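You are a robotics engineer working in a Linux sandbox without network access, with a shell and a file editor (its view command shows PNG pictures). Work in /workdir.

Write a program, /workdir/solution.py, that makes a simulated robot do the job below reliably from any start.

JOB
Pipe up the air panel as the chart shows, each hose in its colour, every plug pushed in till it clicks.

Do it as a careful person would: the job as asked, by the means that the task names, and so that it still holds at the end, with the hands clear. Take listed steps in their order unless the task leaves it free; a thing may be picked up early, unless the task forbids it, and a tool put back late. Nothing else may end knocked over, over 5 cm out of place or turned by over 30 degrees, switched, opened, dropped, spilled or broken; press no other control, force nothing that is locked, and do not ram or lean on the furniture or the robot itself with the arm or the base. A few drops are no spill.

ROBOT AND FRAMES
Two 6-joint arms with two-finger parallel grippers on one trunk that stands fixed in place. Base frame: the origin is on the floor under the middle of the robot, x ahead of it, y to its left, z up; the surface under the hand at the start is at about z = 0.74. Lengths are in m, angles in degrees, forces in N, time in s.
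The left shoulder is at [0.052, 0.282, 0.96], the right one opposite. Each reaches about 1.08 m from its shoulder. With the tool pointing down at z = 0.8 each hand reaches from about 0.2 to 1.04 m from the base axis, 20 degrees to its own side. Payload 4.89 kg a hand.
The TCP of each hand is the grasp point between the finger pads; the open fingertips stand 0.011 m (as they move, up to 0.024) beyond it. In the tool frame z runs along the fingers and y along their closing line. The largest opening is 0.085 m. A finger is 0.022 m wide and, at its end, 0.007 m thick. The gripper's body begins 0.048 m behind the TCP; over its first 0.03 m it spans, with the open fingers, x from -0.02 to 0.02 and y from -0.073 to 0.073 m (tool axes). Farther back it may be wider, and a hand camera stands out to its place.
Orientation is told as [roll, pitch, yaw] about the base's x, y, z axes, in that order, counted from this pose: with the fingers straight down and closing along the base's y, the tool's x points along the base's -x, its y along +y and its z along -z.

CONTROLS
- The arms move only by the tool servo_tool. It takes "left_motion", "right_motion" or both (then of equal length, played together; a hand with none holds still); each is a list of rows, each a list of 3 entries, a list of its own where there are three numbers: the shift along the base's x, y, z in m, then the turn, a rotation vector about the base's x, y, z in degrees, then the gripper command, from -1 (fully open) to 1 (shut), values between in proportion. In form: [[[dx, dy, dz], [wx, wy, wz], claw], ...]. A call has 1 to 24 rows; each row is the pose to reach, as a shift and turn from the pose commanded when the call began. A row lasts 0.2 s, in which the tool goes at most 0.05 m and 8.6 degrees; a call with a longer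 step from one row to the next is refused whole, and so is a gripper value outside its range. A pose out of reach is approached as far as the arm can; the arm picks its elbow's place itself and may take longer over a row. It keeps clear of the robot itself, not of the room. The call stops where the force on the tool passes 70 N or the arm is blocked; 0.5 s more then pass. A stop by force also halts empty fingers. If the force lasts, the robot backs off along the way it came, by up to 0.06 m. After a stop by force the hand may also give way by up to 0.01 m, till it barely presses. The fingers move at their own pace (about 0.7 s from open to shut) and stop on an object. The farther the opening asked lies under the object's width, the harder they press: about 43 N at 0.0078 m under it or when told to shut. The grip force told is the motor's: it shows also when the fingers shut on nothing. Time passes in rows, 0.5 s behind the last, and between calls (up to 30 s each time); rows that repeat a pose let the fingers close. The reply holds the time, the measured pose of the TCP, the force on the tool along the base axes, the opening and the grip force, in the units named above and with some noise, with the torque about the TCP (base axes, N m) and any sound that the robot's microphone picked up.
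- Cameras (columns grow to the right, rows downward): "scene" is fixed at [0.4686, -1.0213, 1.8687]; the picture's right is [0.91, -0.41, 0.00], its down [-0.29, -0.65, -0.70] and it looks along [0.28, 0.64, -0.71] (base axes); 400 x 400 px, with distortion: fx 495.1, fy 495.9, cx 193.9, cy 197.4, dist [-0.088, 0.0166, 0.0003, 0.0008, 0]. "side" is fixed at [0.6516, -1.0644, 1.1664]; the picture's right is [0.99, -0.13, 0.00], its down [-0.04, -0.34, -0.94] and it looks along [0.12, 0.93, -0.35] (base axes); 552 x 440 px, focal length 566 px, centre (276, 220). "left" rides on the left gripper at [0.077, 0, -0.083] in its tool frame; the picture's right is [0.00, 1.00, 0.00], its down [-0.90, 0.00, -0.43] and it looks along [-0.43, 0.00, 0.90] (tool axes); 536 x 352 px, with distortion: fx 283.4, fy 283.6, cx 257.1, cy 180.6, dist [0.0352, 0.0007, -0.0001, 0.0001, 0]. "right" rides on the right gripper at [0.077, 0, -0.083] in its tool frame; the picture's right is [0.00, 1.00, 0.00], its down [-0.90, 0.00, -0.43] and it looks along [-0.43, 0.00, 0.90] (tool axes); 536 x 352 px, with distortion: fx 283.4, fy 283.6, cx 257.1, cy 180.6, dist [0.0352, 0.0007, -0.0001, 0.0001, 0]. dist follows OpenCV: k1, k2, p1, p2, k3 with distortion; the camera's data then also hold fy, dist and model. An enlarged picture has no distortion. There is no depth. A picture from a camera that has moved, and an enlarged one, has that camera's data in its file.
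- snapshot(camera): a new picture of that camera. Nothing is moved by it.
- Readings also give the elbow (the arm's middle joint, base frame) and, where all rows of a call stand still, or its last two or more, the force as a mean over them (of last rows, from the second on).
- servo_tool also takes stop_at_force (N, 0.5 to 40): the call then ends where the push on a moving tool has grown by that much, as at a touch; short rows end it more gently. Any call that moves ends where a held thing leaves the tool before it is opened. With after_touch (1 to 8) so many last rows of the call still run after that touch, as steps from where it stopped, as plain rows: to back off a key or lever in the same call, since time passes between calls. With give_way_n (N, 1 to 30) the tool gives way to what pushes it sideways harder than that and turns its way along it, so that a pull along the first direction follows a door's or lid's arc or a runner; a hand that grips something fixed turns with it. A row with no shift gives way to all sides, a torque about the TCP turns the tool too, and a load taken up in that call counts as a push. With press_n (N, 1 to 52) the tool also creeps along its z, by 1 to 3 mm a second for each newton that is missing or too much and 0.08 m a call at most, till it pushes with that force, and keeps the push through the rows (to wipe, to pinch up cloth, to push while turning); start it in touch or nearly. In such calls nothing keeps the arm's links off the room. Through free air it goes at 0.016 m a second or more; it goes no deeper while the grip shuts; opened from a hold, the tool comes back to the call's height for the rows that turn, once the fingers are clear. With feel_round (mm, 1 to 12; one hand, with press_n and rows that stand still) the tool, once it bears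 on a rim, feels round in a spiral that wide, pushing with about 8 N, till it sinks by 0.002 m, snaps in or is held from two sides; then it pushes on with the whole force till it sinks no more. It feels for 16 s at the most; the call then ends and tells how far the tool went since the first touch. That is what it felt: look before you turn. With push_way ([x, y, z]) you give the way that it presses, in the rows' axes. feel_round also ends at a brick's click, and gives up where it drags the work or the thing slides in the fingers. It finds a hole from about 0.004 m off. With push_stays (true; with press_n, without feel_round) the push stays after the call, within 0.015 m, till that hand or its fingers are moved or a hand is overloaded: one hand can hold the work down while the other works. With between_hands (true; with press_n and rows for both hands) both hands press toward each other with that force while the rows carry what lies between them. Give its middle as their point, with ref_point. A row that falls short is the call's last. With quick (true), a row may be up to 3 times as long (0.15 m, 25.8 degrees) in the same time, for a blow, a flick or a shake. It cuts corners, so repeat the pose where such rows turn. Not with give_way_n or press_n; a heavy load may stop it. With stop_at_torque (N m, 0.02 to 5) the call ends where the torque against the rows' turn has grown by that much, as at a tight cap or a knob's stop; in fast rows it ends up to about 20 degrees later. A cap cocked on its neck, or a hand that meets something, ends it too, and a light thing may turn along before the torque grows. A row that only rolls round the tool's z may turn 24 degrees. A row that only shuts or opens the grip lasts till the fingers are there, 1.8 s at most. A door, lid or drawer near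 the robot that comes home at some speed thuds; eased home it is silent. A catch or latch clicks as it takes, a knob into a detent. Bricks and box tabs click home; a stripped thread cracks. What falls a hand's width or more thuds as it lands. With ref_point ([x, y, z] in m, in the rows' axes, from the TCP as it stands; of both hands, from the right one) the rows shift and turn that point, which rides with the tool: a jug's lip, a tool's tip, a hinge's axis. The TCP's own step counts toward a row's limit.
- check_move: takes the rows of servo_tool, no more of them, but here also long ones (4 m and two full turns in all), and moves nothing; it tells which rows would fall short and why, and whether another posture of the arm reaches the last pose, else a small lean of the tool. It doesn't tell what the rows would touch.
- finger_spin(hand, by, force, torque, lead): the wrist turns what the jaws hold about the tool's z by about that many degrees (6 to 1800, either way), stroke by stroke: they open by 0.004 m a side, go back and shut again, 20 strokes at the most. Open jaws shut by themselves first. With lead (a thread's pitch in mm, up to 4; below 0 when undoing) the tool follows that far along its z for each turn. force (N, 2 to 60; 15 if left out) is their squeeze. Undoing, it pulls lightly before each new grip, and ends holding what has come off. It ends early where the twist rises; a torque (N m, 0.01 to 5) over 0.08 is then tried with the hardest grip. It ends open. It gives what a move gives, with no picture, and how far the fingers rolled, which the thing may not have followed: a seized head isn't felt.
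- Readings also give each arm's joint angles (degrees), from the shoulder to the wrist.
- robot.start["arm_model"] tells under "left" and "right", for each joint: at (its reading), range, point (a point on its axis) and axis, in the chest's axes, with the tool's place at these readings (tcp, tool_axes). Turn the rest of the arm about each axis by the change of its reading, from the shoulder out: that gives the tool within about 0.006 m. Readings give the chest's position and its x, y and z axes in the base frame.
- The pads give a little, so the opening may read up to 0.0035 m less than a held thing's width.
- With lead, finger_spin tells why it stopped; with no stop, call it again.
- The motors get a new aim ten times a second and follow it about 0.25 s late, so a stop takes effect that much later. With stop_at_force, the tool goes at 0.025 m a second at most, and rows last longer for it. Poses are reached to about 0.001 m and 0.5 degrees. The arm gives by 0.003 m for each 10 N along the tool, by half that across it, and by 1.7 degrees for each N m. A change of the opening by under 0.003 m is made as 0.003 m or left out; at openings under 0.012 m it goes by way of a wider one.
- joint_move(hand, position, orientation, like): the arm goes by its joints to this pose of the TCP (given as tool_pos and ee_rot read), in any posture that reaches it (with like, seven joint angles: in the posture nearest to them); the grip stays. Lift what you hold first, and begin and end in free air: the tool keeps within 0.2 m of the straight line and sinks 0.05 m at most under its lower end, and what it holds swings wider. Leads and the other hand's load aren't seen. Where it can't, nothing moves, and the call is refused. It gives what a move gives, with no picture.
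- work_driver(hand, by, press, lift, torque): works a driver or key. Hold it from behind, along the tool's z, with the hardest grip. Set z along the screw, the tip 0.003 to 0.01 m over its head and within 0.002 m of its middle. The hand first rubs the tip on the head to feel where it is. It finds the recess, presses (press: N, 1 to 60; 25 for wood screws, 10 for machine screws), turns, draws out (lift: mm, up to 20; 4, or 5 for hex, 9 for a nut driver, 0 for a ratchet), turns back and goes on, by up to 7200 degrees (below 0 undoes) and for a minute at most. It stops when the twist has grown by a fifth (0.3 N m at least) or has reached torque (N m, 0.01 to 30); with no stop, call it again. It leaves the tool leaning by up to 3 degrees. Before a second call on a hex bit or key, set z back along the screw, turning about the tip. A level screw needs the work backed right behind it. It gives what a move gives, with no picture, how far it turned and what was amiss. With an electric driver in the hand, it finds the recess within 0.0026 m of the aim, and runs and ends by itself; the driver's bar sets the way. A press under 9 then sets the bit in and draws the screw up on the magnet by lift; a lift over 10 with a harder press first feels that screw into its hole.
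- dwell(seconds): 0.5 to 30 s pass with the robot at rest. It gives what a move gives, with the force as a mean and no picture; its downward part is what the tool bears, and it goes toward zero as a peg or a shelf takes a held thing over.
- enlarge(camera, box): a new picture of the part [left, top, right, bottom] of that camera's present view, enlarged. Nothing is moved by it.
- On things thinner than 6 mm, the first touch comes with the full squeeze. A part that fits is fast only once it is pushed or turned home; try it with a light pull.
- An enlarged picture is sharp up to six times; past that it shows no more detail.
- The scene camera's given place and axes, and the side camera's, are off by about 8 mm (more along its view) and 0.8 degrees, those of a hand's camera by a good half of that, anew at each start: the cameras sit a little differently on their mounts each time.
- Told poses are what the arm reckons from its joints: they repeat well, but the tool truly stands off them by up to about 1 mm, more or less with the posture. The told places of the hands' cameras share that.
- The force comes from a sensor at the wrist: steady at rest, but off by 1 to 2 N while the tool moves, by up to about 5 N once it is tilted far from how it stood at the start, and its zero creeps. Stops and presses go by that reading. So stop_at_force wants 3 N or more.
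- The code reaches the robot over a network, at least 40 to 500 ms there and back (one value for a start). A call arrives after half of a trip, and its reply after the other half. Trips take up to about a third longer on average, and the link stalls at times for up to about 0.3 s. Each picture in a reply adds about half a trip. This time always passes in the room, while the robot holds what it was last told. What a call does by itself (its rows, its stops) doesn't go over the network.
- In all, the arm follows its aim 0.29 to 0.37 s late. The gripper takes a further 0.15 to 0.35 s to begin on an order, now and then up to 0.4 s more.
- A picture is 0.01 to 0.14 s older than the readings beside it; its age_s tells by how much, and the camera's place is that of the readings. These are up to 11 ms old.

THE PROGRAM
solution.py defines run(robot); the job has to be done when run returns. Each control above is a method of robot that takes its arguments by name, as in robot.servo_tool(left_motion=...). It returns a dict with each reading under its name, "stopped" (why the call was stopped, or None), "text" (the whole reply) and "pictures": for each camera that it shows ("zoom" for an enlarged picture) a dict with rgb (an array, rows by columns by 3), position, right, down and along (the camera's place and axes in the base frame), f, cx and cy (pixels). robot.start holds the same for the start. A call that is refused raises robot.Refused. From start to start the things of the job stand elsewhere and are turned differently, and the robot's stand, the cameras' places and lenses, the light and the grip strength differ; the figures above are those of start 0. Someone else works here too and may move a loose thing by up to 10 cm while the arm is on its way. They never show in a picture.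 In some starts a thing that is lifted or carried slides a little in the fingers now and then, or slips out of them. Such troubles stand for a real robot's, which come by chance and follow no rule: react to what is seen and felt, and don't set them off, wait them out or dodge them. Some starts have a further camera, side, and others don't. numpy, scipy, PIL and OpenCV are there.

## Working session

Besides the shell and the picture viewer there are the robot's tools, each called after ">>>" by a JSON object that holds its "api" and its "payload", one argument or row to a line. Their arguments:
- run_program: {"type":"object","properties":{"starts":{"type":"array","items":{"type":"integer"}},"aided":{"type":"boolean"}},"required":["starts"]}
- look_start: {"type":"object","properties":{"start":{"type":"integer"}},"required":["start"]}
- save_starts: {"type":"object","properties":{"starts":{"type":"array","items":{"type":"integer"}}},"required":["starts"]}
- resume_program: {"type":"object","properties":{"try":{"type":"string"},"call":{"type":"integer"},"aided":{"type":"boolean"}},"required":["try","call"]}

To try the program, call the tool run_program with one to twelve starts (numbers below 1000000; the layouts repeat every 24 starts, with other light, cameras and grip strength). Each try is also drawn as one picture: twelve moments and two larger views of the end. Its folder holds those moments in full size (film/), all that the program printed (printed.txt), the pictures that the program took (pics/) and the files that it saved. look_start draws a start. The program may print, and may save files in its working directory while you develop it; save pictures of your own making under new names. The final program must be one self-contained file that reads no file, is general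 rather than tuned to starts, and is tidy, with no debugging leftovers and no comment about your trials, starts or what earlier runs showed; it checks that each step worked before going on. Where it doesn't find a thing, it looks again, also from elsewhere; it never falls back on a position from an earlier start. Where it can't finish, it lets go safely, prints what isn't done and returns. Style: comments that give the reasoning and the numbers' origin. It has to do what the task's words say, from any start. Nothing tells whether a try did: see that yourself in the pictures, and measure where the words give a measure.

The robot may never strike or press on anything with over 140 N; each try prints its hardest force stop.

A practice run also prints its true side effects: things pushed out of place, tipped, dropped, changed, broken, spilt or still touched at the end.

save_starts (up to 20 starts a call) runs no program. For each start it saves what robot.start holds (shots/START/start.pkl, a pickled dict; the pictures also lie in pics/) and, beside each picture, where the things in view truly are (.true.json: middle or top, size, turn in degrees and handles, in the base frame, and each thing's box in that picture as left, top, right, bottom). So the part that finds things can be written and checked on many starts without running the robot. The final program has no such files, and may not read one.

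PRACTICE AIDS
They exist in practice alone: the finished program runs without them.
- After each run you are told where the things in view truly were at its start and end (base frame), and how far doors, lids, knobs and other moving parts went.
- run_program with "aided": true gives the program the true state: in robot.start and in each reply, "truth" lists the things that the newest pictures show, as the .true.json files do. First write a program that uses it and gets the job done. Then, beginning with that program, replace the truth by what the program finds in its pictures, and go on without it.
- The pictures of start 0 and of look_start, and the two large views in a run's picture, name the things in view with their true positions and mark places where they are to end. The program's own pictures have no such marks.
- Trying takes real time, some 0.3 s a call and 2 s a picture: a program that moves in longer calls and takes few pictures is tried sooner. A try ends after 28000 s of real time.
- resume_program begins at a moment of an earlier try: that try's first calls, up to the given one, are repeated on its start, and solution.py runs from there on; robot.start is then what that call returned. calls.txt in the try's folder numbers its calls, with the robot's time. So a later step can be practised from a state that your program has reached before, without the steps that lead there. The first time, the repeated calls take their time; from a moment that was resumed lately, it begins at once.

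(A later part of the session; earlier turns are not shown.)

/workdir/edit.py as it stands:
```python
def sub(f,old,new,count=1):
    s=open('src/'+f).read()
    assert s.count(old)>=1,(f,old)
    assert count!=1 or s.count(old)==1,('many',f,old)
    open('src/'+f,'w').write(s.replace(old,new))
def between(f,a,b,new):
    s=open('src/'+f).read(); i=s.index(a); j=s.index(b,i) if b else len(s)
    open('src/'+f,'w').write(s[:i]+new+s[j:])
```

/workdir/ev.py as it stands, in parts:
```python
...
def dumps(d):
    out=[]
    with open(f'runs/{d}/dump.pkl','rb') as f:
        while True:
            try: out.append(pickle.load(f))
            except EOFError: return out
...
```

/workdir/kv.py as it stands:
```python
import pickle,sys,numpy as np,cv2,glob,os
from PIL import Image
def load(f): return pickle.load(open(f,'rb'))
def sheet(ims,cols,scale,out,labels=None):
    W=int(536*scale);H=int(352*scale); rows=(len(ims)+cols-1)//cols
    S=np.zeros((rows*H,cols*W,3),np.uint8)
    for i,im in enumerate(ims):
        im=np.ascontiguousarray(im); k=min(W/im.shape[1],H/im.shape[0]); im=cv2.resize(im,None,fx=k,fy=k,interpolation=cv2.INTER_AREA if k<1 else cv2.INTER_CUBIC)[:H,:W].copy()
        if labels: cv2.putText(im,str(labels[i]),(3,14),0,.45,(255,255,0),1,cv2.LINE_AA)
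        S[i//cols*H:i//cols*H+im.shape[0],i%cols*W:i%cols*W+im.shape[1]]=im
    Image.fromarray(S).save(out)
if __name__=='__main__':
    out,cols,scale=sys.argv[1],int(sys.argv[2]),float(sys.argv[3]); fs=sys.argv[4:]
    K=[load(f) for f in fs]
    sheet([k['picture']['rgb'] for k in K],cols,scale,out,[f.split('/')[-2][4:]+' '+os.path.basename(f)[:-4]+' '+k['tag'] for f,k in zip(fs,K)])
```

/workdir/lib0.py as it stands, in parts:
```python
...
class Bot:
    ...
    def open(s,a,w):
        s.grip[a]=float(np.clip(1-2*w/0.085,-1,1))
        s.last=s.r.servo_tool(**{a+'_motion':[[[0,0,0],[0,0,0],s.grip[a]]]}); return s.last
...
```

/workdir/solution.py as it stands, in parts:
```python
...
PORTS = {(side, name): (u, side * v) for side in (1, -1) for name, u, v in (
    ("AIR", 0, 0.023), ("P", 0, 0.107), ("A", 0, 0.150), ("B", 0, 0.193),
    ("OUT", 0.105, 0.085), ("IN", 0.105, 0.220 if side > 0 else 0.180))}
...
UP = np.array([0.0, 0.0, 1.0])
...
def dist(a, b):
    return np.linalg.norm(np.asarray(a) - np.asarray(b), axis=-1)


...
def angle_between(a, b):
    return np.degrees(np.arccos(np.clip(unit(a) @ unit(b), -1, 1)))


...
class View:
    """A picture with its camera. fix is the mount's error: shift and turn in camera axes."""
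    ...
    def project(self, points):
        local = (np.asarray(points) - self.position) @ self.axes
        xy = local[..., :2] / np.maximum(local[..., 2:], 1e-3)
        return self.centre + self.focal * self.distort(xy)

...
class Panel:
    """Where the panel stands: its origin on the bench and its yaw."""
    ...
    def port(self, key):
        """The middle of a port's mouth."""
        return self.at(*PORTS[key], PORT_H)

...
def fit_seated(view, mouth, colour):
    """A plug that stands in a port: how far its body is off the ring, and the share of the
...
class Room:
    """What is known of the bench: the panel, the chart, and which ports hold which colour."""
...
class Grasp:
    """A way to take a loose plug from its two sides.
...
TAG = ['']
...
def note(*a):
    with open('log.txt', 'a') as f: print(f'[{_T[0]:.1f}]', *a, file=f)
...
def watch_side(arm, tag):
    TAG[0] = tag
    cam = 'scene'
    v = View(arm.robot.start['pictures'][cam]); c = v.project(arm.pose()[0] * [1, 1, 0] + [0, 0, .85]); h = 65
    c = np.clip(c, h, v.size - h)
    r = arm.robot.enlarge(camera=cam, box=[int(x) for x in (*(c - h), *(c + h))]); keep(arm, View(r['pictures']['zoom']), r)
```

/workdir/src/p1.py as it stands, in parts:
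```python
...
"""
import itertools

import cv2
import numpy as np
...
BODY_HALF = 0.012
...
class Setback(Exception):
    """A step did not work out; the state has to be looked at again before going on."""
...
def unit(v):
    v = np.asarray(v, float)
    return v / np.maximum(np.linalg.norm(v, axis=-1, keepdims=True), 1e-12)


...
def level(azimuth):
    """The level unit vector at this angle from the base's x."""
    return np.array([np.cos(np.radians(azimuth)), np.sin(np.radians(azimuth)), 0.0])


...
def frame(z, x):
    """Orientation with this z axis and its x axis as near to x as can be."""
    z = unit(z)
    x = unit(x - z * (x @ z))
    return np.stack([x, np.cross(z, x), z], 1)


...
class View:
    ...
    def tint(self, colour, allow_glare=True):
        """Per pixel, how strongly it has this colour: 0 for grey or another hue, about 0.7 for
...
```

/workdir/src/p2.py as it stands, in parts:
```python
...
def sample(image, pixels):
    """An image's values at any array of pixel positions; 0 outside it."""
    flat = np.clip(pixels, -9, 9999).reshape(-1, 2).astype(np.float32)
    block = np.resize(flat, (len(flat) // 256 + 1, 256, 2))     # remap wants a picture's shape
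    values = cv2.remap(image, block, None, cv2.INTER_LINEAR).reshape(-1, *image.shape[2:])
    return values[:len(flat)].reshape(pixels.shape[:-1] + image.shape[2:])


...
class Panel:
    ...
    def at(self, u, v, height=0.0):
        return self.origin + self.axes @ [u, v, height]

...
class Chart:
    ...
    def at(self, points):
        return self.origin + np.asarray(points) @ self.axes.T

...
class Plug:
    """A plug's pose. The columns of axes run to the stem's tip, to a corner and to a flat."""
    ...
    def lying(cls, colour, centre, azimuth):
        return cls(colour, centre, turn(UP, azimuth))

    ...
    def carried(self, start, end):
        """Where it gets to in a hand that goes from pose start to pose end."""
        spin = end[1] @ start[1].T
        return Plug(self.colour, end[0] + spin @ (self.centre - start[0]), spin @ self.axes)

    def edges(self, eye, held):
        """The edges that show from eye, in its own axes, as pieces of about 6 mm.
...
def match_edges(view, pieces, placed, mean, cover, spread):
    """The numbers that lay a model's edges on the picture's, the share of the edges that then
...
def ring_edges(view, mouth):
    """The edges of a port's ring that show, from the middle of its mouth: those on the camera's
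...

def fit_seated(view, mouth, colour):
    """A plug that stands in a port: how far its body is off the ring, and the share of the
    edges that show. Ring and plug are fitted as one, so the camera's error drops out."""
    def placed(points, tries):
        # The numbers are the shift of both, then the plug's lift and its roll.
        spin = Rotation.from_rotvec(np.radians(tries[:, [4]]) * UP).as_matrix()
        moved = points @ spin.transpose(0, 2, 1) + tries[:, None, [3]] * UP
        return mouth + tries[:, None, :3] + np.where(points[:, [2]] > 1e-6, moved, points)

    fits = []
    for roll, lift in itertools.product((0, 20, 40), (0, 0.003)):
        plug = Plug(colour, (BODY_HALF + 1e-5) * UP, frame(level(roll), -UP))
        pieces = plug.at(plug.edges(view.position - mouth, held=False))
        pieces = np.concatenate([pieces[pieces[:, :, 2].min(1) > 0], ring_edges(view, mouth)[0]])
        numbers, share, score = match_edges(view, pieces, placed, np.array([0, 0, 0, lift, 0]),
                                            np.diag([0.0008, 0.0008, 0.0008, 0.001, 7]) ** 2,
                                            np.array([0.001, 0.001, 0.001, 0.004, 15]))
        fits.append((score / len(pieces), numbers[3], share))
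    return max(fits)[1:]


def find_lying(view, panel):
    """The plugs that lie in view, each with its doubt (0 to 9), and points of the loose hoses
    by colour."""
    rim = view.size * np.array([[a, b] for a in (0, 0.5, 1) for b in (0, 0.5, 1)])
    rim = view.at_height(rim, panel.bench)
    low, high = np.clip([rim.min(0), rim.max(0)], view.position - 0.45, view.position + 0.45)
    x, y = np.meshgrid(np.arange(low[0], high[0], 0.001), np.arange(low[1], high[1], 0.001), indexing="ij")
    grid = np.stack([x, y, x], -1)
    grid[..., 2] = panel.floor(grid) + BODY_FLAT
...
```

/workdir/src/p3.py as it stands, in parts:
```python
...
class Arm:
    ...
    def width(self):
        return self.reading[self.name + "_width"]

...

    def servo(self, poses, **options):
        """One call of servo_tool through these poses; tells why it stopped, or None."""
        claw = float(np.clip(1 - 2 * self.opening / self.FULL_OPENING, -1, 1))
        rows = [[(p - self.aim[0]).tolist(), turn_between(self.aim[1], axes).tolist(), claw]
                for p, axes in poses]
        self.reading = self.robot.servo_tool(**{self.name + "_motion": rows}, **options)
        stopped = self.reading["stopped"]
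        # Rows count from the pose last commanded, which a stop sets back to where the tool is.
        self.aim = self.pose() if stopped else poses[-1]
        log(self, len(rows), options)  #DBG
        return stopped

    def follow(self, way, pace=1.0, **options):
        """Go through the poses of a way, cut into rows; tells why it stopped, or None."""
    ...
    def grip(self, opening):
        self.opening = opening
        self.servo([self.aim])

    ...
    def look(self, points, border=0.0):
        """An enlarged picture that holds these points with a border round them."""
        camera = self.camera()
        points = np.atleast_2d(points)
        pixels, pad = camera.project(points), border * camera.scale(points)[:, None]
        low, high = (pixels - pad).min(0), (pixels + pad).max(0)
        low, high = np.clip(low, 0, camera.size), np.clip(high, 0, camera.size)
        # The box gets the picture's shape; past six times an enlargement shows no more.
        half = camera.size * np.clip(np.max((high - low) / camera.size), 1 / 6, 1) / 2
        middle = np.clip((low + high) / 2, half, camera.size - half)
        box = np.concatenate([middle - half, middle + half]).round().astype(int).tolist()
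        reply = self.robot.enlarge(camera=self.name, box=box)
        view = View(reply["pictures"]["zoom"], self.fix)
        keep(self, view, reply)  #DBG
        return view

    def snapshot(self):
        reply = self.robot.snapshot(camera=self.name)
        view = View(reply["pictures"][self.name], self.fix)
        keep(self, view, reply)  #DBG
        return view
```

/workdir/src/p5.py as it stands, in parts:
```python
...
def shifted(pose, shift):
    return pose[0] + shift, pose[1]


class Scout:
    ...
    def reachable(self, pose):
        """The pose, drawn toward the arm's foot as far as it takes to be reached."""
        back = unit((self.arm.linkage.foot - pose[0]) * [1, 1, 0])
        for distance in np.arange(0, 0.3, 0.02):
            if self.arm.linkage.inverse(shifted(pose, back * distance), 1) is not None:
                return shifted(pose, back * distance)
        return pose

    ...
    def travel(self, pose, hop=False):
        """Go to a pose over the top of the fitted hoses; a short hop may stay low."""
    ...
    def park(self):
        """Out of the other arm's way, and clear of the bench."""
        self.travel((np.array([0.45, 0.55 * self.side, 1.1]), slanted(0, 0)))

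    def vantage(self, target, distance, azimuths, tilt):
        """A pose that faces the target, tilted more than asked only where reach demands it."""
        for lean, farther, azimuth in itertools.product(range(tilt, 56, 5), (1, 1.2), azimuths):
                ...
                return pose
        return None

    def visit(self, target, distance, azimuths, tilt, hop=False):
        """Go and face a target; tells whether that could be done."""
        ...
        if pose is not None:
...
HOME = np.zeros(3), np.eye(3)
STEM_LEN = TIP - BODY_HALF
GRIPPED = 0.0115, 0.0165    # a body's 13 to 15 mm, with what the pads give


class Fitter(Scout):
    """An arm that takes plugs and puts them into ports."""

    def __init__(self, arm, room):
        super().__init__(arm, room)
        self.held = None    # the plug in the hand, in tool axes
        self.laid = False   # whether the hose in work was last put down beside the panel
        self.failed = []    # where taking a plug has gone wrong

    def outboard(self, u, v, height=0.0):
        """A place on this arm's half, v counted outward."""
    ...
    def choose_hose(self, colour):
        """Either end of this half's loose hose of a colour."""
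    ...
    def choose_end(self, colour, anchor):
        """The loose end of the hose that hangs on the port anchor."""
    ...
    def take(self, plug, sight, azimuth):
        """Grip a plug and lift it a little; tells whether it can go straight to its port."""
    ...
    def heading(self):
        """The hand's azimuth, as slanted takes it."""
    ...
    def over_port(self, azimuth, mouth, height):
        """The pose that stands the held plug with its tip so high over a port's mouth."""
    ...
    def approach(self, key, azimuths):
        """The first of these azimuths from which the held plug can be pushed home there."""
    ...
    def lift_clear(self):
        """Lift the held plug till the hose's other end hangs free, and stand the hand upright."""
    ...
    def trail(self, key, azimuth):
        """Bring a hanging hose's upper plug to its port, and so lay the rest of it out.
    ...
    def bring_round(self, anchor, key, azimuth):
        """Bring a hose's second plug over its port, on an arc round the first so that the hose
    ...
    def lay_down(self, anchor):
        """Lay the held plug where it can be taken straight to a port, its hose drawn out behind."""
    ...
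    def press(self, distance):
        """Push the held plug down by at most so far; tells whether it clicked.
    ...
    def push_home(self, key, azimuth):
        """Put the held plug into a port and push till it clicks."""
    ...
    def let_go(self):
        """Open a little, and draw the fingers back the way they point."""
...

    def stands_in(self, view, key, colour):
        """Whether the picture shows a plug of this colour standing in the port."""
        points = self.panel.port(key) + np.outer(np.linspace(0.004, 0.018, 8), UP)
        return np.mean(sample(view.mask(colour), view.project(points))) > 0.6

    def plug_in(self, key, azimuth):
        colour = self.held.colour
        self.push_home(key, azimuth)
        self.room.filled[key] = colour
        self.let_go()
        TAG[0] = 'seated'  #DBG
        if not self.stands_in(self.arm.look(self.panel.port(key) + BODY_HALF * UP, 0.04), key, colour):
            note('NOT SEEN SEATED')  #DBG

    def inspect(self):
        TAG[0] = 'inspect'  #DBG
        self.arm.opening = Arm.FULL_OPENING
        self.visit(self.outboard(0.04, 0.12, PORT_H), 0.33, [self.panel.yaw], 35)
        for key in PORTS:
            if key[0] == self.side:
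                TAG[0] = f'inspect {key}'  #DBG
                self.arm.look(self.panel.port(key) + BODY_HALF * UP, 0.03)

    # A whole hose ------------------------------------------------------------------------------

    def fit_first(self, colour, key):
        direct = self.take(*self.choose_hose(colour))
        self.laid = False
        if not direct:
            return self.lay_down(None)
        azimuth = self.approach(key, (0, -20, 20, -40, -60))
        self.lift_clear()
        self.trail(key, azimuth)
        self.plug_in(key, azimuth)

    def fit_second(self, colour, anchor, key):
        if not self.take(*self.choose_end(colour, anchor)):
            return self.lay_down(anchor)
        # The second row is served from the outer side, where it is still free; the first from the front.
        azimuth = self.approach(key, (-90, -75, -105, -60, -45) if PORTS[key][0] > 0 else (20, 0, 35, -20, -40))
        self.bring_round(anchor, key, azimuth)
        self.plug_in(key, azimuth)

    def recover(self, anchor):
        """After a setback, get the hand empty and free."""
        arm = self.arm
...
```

View /workdir/tmp/m.png

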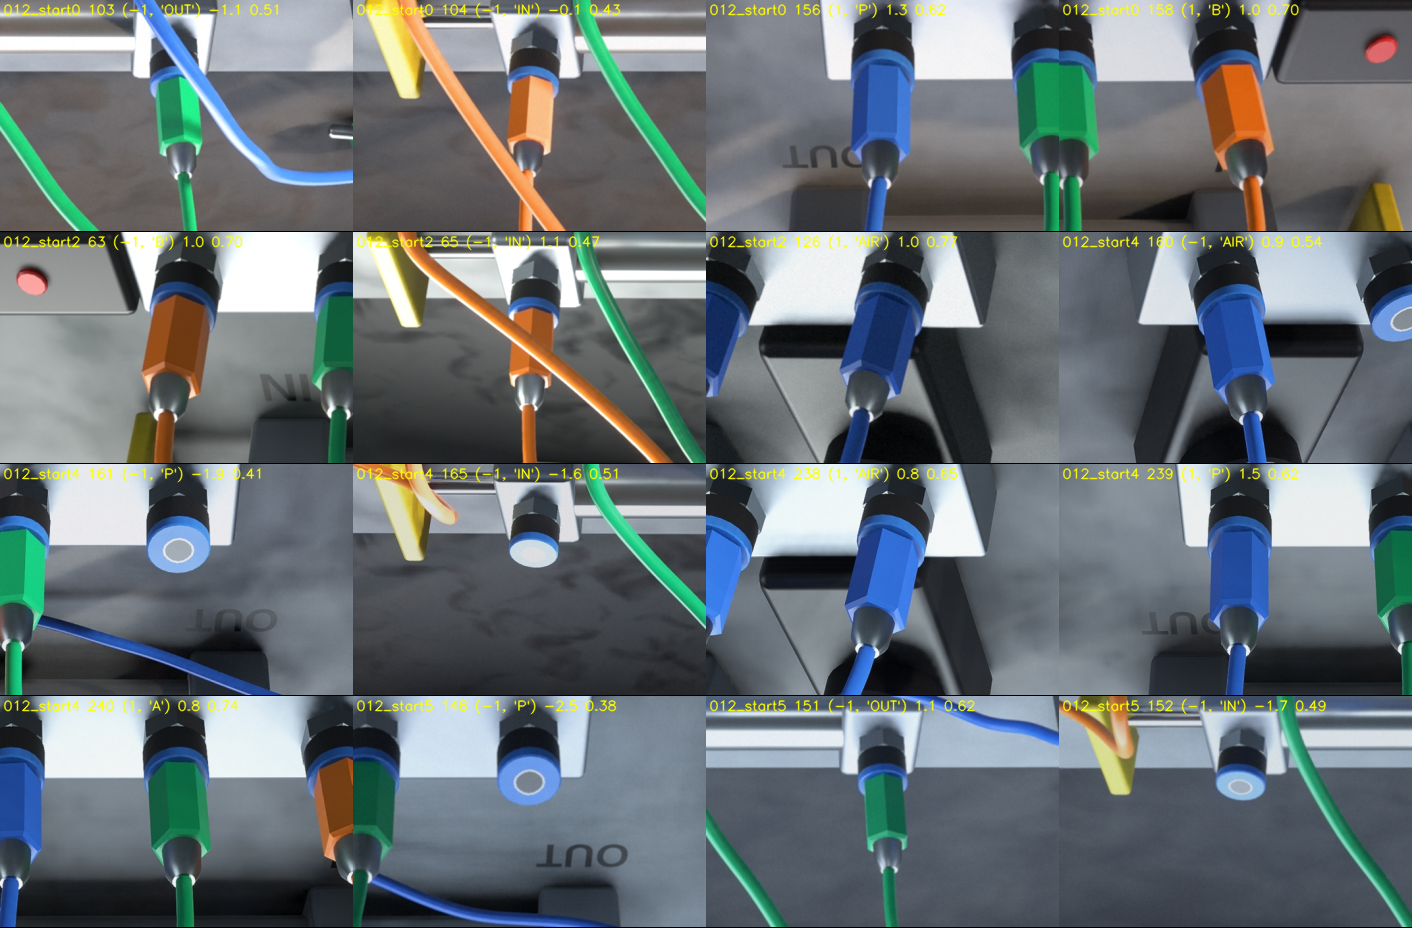

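```bash
cd /workdir; cat > t22.py <<'E'
from ev import *
import solution,time
ims=[];lab=[];E=[]
def one(d,n):
    D=dumps(d); k=load(f'runs/{d}/k{n:03d}.pkl'); cal=[e for e in D if e['kind']=='cal' and e['arm']==k['arm']][0]; P=Panel(cal['origin'],cal['yaw'])
    v=View(k['picture'],k['fix']); key=min(PORTS,key=lambda q:dist(v.project(P.port(q)+.012*UP),v.size/2)+300*dist(P.port(q),v.position)); m=P.port(key); col={'AIR':'blue','P':'blue','A':'green','OUT':'green'}.get(key[1],'orange')
    t=time.time(); lift,sh=fit_seated(v,m,col); E.append(lift*1000)
    print(d,n,key,round(lift*1000,1),round(sh,2),round(angle_between(m-v.position,-UP)),round(dist(m,v.position),2),round(time.time()-t,1),flush=True)
    if abs(lift)>.0008 or sh<.5: ims.append(v.rgb); lab.append(f'{d} {n} {key} {lift*1000:.1f} {sh:.2f}')
for d in sys.argv[1:]:
    for f in sorted(glob.glob(f'runs/{d}/k*.pkl')):
        k=load(f)
        if k['tag']=='seated': one(d,int(f[-7:-4]))
print(np.mean(E),np.std(E))
for d,ns in [('011_start0',(27,75,85)),('011_start2',(27,149))]:
    for n in ns: ims.append(load(f'runs/{d}/k{n:03d}.pkl')['picture']['rgb']); lab.append(d+str(n))
sheet(ims[-12:],4,.66,'tmp/m.png',lab)
E
python t22.py 012_start0 012_start4 012_start5
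```

```text
012_start0 14 (-1, 'AIR') -0.1 0.7 68 0.2 6.7
012_start0 64 (-1, 'P') 0.1 0.81 70 0.19 7.1
012_start0 72 (-1, 'A') 0.0 0.7 64 0.2 6.1
012_start0 79 (-1, 'OUT') 0.6 0.65 61 0.2 5.9
012_start0 87 (-1, 'B') 0.5 0.62 65 0.2 5.6
012_start0 98 (-1, 'IN') 0.8 0.81 64 0.2 6.6
012_start0 117 (1, 'AIR') 0.2 0.7 67 0.19 5.7
012_start0 124 (1, 'P') 0.4 0.56 64 0.2 6.4
012_start0 132 (1, 'A') 0.2 0.7 67 0.19 7.1
012_start0 139 (1, 'OUT') -0.2 0.6 66 0.2 7.1
012_start0 147 (1, 'B') 0.2 0.49 65 0.19 6.6
012_start0 154 (1, 'IN') 0.3 0.72 64 0.19 6.8
012_start4 14 (-1, 'AIR') 0.6 0.7 66 0.2 7.0
012_start4 80 (-1, 'A') 0.2 0.65 68 0.2 5.8
012_start4 87 (-1, 'OUT') 0.4 0.79 67 0.2 6.9
012_start4 95 (-1, 'B') -0.1 0.72 67 0.2 7.4
012_start4 185 (1, 'AIR') 0.6 0.77 66 0.19 6.3
012_start4 193 (1, 'P') -0.1 0.68 71 0.2 7.1
012_start4 201 (1, 'A') 0.2 0.81 67 0.2 6.5
012_start4 213 (1, 'OUT') 0.2 0.77 63 0.2 7.8
012_start4 230 (1, 'B') -0.3 0.77 69 0.2 6.3
012_start4 237 (1, 'IN') 0.2 0.72 65 0.2 7.3
012_start5 15 (-1, 'AIR') 0.3 0.77 66 0.2 6.4
012_start5 68 (-1, 'A') 0.4 0.86 65 0.2 6.9
012_start5 75 (-1, 'OUT') 0.1 0.59 63 0.2 7.0
012_start5 83 (-1, 'B') 0.8 0.79 63 0.2 7.2
012_start5 165 (1, 'AIR') 0.7 0.84 66 0.2 8.0
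012_start5 172 (1, 'P') 0.7 0.57 69 0.2 8.2
012_start5 180 (1, 'A') 0.9 0.86 65 0.2 6.3
012_start5 187 (1, 'OUT') 0.3 0.77 65 0.2 9.2
012_start5 200 (1, 'B') 0.5 0.86 65 0.2 7.5
012_start5 212 (1, 'IN') 0.3 0.81 67 0.2 7.0
0.3165645656755989 0.30085869911204005
```

View /workdir/tmp/m.png

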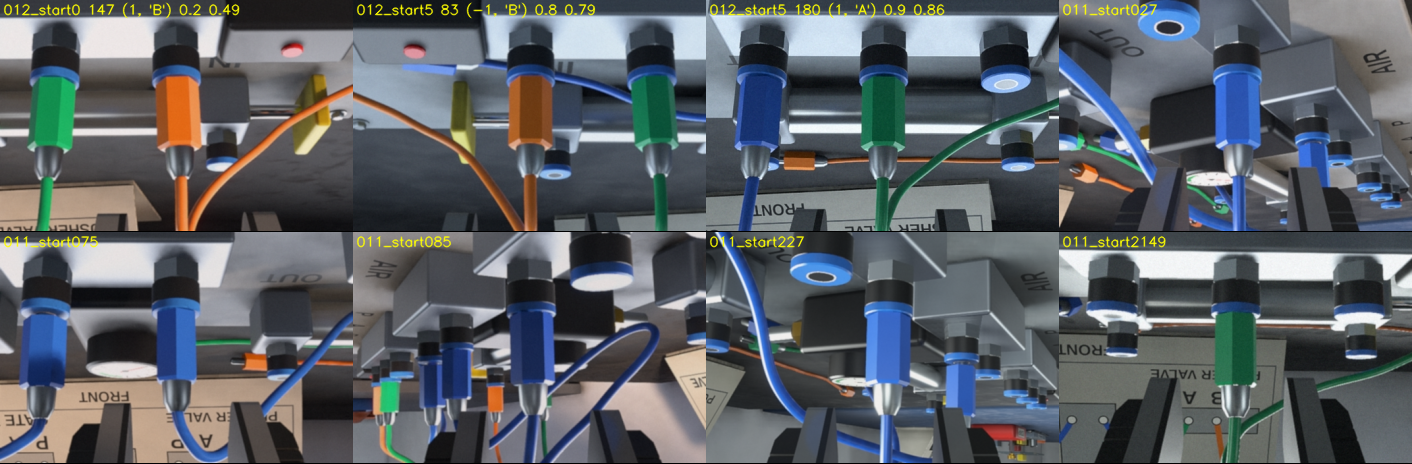

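```bash
cd /workdir; python - <<'E'
from edit import *
between('p2.py',"def fit_seated(","    fits = []\n    for roll, lift",'''def fit_seated(view, mouth, colour):
    """How far the body of the plug in a port stands off the ring, to about 0.4 mm in a flat
    view; infinite if no plug of this colour shows there. Ring and plug are fitted as one, so the
    camera's error drops out."""
    def placed(points, tries):
        # The numbers are the shift of both, then the plug's lift and its roll.
        spin = Rotation.from_rotvec(np.radians(tries[:, [4]]) * UP).as_matrix()
        moved = points @ spin.transpose(0, 2, 1) + tries[:, None, [3]] * UP
        return mouth + tries[:, None, :3] + np.where(points[:, [2]] > 1e-6, moved, points)

    # A hose behind the port fills a third of the body's width at the most.
    aside = unit(np.cross(view.position - mouth, UP))
    body = [mouth + z * UP + y * aside for z in np.linspace(0.011, 0.022, 6) for y in (-0.005, -0.002, 0.002, 0.005)]
    if np.mean(sample(view.tint(colour), view.project(body)) > 0.25) < 0.6:
        return np.inf
''')
between('p2.py',"    for roll, lift in itertools","def find_lying(",'''    for roll, lift in [(roll, lift) for roll in (0, 20, 40) for lift in (0, 0.003)] + [(15, 0.007)]:
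        plug = Plug(colour, (BODY_HALF + 1e-5) * UP, frame(level(roll), -UP))
        pieces = plug.at(plug.edges(view.position - mouth, held=False))
        pieces = np.concatenate([pieces[pieces[:, :, 2].min(1) > 0], ring_edges(view, mouth)[0]])
        numbers, _, score = match_edges(view, pieces, placed, np.array([0, 0, 0, lift, 0]),
                                        np.diag([0.0008, 0.0008, 0.0008, 0.001, 7]) ** 2,
                                        np.array([0.001, 0.001, 0.001, 0.005, 15]))
        fits.append((score / len(pieces), numbers[3]))
    return max(fits)[1]


''')
sub('p3.py','''    def servo(self, poses, **options):''','''    def call(self, control, **arguments):
        try:
            return getattr(self.robot, control)(**arguments)
        except self.robot.Refused as refusal:
            raise Setback(f"{control} was refused: {refusal}") from refusal

    def servo(self, poses, **options):''')
sub('p3.py','self.robot.servo_tool(**{self.name + "_motion": rows}, **options)','self.call("servo_tool", **{self.name + "_motion": rows}, **options)')
sub('p3.py','self.robot.enlarge(camera=self.name, box=box)','self.call("enlarge", camera=self.name, box=box)')
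sub('p3.py','self.robot.snapshot(camera=self.name)','self.call("snapshot", camera=self.name)')
sub('p5.py','''        self.failed = []    # where taking a plug has gone wrong
''','''        self.failed = []    # where taking a plug has gone wrong
        self.unsure = set()     # ports that have to be looked at before going on
''')
between('p5.py',"    def stands_in(",None,'''    def plug_in(self, key, azimuth):
        self.unsure.add(key)
        self.push_home(key, azimuth)
        self.room.filled[key] = self.held.colour
        self.let_go()

    # Checking the work -------------------------------------------------------------------------

    def lift_at(self, key, colour):
        """How far the plug in a port stands off its ring; infinite if there is none.

        The gap only shows in a flat view. Since a hose may hide it, bad news is checked from
        other sides.
        """
        arm, mouth = self.arm, self.panel.port(key)
        middle, lifts = mouth + BODY_HALF * UP, []
        TAG[0] = f'seat {key}'  #DBG
        for azimuth in (None, 0, -22, 22):
            if azimuth is None:
                # Right after letting go, the hand is already in a good place.
                camera = arm.camera()
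                sight = middle - camera.position
                placed = (np.linalg.norm(sight) < 0.23 and angle_between(sight, -UP) > 58
                          and angle_between(sight * [1, 1, 0], level(self.heading())) < 6)
            else:
                arm.opening = 0.06
                placed = self.visit(middle, 0.2 + 1.1 * PORTS[key][0], [self.panel.yaw + azimuth * self.side], 53, hop=True)
            if placed:
                lifts.append(fit_seated(arm.look(middle, 0.03), mouth, colour))
                note('lift', key, azimuth, round(lifts[-1] * 1000, 1))  #DBG
                if lifts[-1] < SEATED:
                    break
        if not lifts:
            raise Setback(f"port {key[1]} can't be seen")
        return min(lifts)

    def reseat(self, key, colour, lift):
        """Take hold of a plug that stands proud of its port, and push it home."""
        arm, model = self.arm, Plug.lying(colour, UP, 0)
        self.held = model.carried(Grasp(model, 0, 0, -45, 0, 0).pose, HOME)
        try:
            pose = self.over_port(self.approach(key, AZIMUTHS[PORTS[key][0] > 0]), self.panel.port(key), lift - STEM_LEN)
            arm.opening = 0.026
            self.travel(shifted(pose, 0.02 * UP - 0.06 * pose[1][:, 2]), hop=True)
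            arm.follow([pose], stop_at_force=6)
            if dist(arm.pose()[0], pose[0]) < 0.004:
                arm.grip(0)
                if GRIPPED[0] < arm.width() < GRIPPED[1]:
                    self.press(lift)
            self.let_go()
        finally:
            self.held = None

    def verify(self, key, colour):
        """Look at a port and note what it holds; a plug that is not home is pushed again."""
        lift = self.lift_at(key, colour)
        self.room.filled.pop(key, None)
        if lift < np.inf:
            self.room.filled[key] = colour
        if SEATED <= lift < np.inf:
            self.reseat(key, colour, lift)
        else:
            self.unsure.discard(key)

    # A whole hose ------------------------------------------------------------------------------

    def fit_first(self, colour, key):
        direct = self.take(*self.choose_hose(colour))
        self.laid = False
        if not direct:
            return self.lay_down(None)
        azimuth = self.approach(key, (0, -20, 20, -40, -60))
        self.lift_clear()
        self.trail(key, azimuth)
        self.plug_in(key, azimuth)

    def fit_second(self, colour, anchor, key):
        if not self.take(*self.choose_end(colour, anchor)):
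            return self.lay_down(anchor)
        azimuth = self.approach(key, AZIMUTHS[PORTS[key][0] > 0])
        self.bring_round(anchor, key, azimuth)
        self.plug_in(key, azimuth)

    def recover(self, anchor=None):
        """After a setback, get the hand empty and free."""
        arm = self.arm
        if self.held is not None and arm.width() > GRIPPED[0]:
            with suppress(Setback):
                return self.lay_down(anchor)
        self.held = None
        with suppress(Setback):
            arm.grip(max(0.026, arm.width()))
            arm.follow([self.reachable(shifted(arm.aim, 0.04 * UP))], 0.6)

    def insist(self, step, tries=3):
        """Do a step that needs an empty hand, again after a setback; the last one is passed on."""
        for _ in range(tries - 1):
            try:
                return step()
            except Setback as setback:
                print(f"{setback}; trying again")
                self.recover()
        return step()

    def fit_hose(self, colour, ends):
        """Work on a hose till both ends are seen to be home, or till the tries are used up.
        Each step starts from what the ports are known to hold, so any of them can be repeated."""
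        self.failed = []
        for _ in range(16):
            anchor = next((key for key in ends if key in self.room.filled), None)
            empty = [key for key in ends if key not in self.room.filled]
            unsure = [key for key in ends if key in self.unsure]
            try:
                if unsure:
                    self.verify(unsure[0], colour)
                elif anchor is None:
                    self.fit_first(colour, ends[0])
                elif empty:
                    self.fit_second(colour, anchor, empty[0])
                else:
                    return
            except Setback as setback:
                print(f"{colour} hose {ends[0][1]}-{ends[1][1]}: {setback}")
                note('SETBACK', setback)  #DBG
                watch_side(self.arm, 'setback')  #DBG
                self.recover(anchor)


# ---------------------------------------------------------------------------------------------
# The job
# ---------------------------------------------------------------------------------------------

def in_working_order(wiring):
    """The chart's hoses as (colour, ends).

    A hose starts at its outermost port in the front row, so that its other end can be laid
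    beside the panel. The innermost go first: the hand then never reaches across a fitted one.
    """
    hoses = [(colour, sorted(ends, key=lambda key: (PORTS[key][0], -abs(PORTS[key][1]))))
             for colour, *ends in wiring]
    return sorted(hoses, key=lambda hose: abs(PORTS[hose[1][0]][1]))


def pipe_up(fitters):
    """Fit all hoses, then go over them again, since later work may have tugged at them."""
    hoses = None
    fitters[1].insist(fitters[1].park)
    for fitter in fitters * 2:
        if fitter.panel is None:
            fitter.insist(fitter.locate_panel)
        hoses = hoses or in_working_order(fitter.insist(fitter.study_chart))
        for colour, ends in hoses:
            if ends[0][0] == fitter.side:
                fitter.unsure.update(key for key in ends if key in fitter.room.filled)
                fitter.fit_hose(colour, ends)
        fitter.insist(fitter.park)


def run(robot):
    room = Room()
    fitters = [Fitter(Arm(robot, name), room) for name in ("right", "left")]
    try:
        pipe_up(fitters)
    except Setback as setback:
        print(f"Giving up: {setback}")
        for fitter in fitters:
            fitter.recover()
            with suppress(Setback):
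                fitter.park()
    missing = [f"{'pusher' if key[0] > 0 else 'gate'} {key[1]}" for key in PORTS
               if key not in room.filled or any(key in fitter.unsure for fitter in fitters)]
    print("Not done: " + ", ".join(missing) if missing else "All plugs clicked and were seen to be home.")
''')
sub('p5.py','''GRIPPED = 0.0115, 0.0165    # a body's 13 to 15 mm, with what the pads give
''','''GRIPPED = 0.0115, 0.0165    # a body's 13 to 15 mm, with what the pads give
SEATED = 0.0015             # a plug that is off its catch stands 2 mm or more off the ring
# Which ways the hand may face, outward from straight ahead, at a port with hoses round it: the
# front row is served from the front, the second from the outer side, where it is still free.
AZIMUTHS = (20, 0, 35, -20, -40), (-90, -75, -105, -60, -45, -120)
''')
sub('p1.py',"import itertools\n","import itertools\nfrom contextlib import suppress\n")
E
./build.sh; python -m pyflakes solution.py 2>&1 | head; python - <<'E'
from ev import *
import solution
class Fake:
    def __init__(s,n): s.start=pickle.load(open(f'shots/{n}/start.pkl','rb'))
for ox,oy in [(.665,0),(.665,-.15),(.715,0),(.715,-.15)]:
  room=Room(); room.panel=Panel([ox,oy,.74],0); room.filled={k:{'AIR':'blue','P':'blue','A':'green','OUT':'green'}.get(k[1],'orange') for k in PORTS}
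  for name in('right','left'):
    arm=Arm(Fake(0),name); f=Fitter(arm,room); f.panel=room.panel; s=f.side; arm.opening=.06
    o=[]
    for key in PORTS:
        if key[0]==s:
            m=room.panel.port(key)+.012*UP
            P=[f.vantage(m,.2+1.1*PORTS[key][0],[az*s],53) for az in (0,-22,22)]
            o.append((key[1],[p and round(dist(arm.camera(p).position,m),2) for p in P]))
    print(ox,oy,name,o)
model=Plug.lying('blue',UP,0); f.held=model.carried(Grasp(model,0,0,-45,0,0).pose,HOME); solution.note=print
for key in PORTS:
    if key[0]==1:
        try: f.approach(key,AZIMUTHS[PORTS[key][0]>0])
        except Setback as e: print(e)
E
```

```text
python3.13: No module named pyflakes
0.665 0 right [('AIR', [np.float64(0.2), np.float64(0.2), np.float64(0.2)]), ('P', [np.float64(0.2), np.float64(0.2), np.float64(0.2)]), ('A', [np.float64(0.2), np.float64(0.2), np.float64(0.2)]), ('B', [np.float64(0.2), np.float64(0.2), np.float64(0.2)]), ('OUT', [np.float64(0.32), np.float64(0.38), np.float64(0.38)]), ('IN', [np.float64(0.32), np.float64(0.32), np.float64(0.38)])]
0.665 0 left [('AIR', [np.float64(0.2), np.float64(0.2), np.float64(0.2)]), ('P', [np.float64(0.2), np.float64(0.2), np.float64(0.2)]), ('A', [np.float64(0.2), np.float64(0.2), np.float64(0.2)]), ('B', [np.float64(0.2), np.float64(0.2), np.float64(0.2)]), ('OUT', [np.float64(0.32), np.float64(0.38), np.float64(0.38)]), ('IN', [np.float64(0.32), np.float64(0.32), np.float64(0.38)])]
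0.665 -0.15 right [('AIR', [np.float64(0.2), np.float64(0.2), np.float64(0.2)]), ('P', [np.float64(0.2), np.float64(0.2), np.float64(0.2)]), ('A', [np.float64(0.2), np.float64(0.2), np.float64(0.2)]), ('B', [np.float64(0.2), np.float64(0.2), np.float64(0.2)]), ('OUT', [np.float64(0.32), np.float64(0.38), np.float64(0.38)]), ('IN', [np.float64(0.32), np.float64(0.32), np.float64(0.38)])]
0.665 -0.15 left [('AIR', [np.float64(0.2), np.float64(0.2), np.float64(0.2)]), ('P', [np.float64(0.2), np.float64(0.2), np.float64(0.2)]), ('A', [np.float64(0.2), np.float64(0.2), np.float64(0.2)]), ('B', [np.float64(0.2), np.float64(0.2), np.float64(0.2)]), ('OUT', [np.float64(0.32), np.float64(0.38), np.float64(0.38)]), ('IN', [np.float64(0.32), np.float64(0.32), np.float64(0.38)])]
0.715 0 right [('AIR', [np.float64(0.2), np.float64(0.2), np.float64(0.2)]), ('P', [np.float64(0.2), np.float64(0.2), np.float64(0.2)]), ('A', [np.float64(0.2), np.float64(0.2), np.float64(0.2)]), ('B', [np.float64(0.2), np.float64(0.2), np.float64(0.2)]), ('OUT', [np.float64(0.32), np.float64(0.38), np.float64(0.38)]), ('IN', [np.float64(0.32), np.float64(0.32), np.float64(0.38)])]
0.715 0 left [('AIR', [np.float64(0.2), np.float64(0.2), np.float64(0.2)]), ('P', [np.float64(0.2), np.float64(0.2), np.float64(0.2)]), ('A', [np.float64(0.2), np.float64(0.2), np.float64(0.2)]), ('B', [np.float64(0.2), np.float64(0.2), np.float64(0.2)]), ('OUT', [np.float64(0.32), np.float64(0.38), np.float64(0.38)]), ('IN', [np.float64(0.32), np.float64(0.32), np.float64(0.38)])]
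0.715 -0.15 right [('AIR', [np.float64(0.2), np.float64(0.2), np.float64(0.2)]), ('P', [np.float64(0.2), np.float64(0.2), np.float64(0.2)]), ('A', [np.float64(0.2), np.float64(0.2), np.float64(0.2)]), ('B', [np.float64(0.2), np.float64(0.2), np.float64(0.2)]), ('OUT', [np.float64(0.32), np.float64(0.38), np.float64(0.38)]), ('IN', [np.float64(0.32), np.float64(0.32), np.float64(0.38)])]
0.715 -0.15 left [('AIR', [np.float64(0.2), np.float64(0.2), np.float64(0.2)]), ('P', [np.float64(0.2), np.float64(0.2), np.float64(0.2)]), ('A', [np.float64(0.2), np.float64(0.2), np.float64(0.2)]), ('B', [np.float64(0.2), np.float64(0.2), np.float64(0.2)]), ('OUT', [np.float64(0.32), np.float64(0.38), np.float64(0.38)]), ('IN', [np.float64(0.32), np.float64(0.32), np.float64(0.38)])]
approach (1, 'AIR') [ 0.0027  0.0127 -0.0039  0.0174  0.0103]
approach (1, 'P') [ 0.0143  0.0102  0.0133  0.0004 -0.0081]
approach (1, 'A') [ 0.0004  0.0102 -0.005   0.0004 -0.0081]
approach (1, 'B') [ 0.0004  0.0102 -0.005   0.0143  0.0143]
approach (1, 'OUT') [-0.0209  0.0054  0.0054  0.0035 -0.0229 -1.    ]
approach (1, 'IN') [0.0203 0.0203 0.0203 0.0203 0.0203 0.0203]
```

```bash
cd /workdir && ls && ls src && wc -l src/* && cat build.sh && ./build.sh && python -c "import solution" && ls runs | tail -20
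```

```text
build.sh
e.py
edit.py
ev.py
kv.py
lg.sh
lib0.py
mont.py
pics
runs
sh.sh
shots
solution.py
src
start0
t1.py
t10.py
t11.py
t12.py
t13.py
t14.py
t15.py
t16.py
t17.py
t18.py
t19.py
t2.py
t20.py
t21.py
t22.py
t3.py
t4.py
t5.py
t6.py
t7.py
t8.py
t9.py
tmp
tr.py
truth.py
dbg.py
e.py
p1.py
p2.py
p3.py
p4.py
p5.py
   25 src/dbg.py
   20 src/e.py
  284 src/p1.py
  550 src/p2.py
  120 src/p3.py
  191 src/p4.py
  692 src/p5.py
 1882 total
#!/bin/sh
# ./build.sh [extra part]  -> solution.py with logging;  ./build.sh final -> stripped
cd /workdir/src
P=$(ls p[0-9].py)
if [ "$1" = final ]; then cat $P | grep -v '#DBG' > ../solution.py; else cat $P dbg.py $1 > ../solution.py; fi
006_start0
007_start0
008_start0
009_start0
010_start1
010_start10
010_start14
010_start17
010_start2
010_start21
010_start5
010_start6
011_start0
011_start2
012_start0
012_start1
012_start2
012_start3
012_start4
012_start5
```

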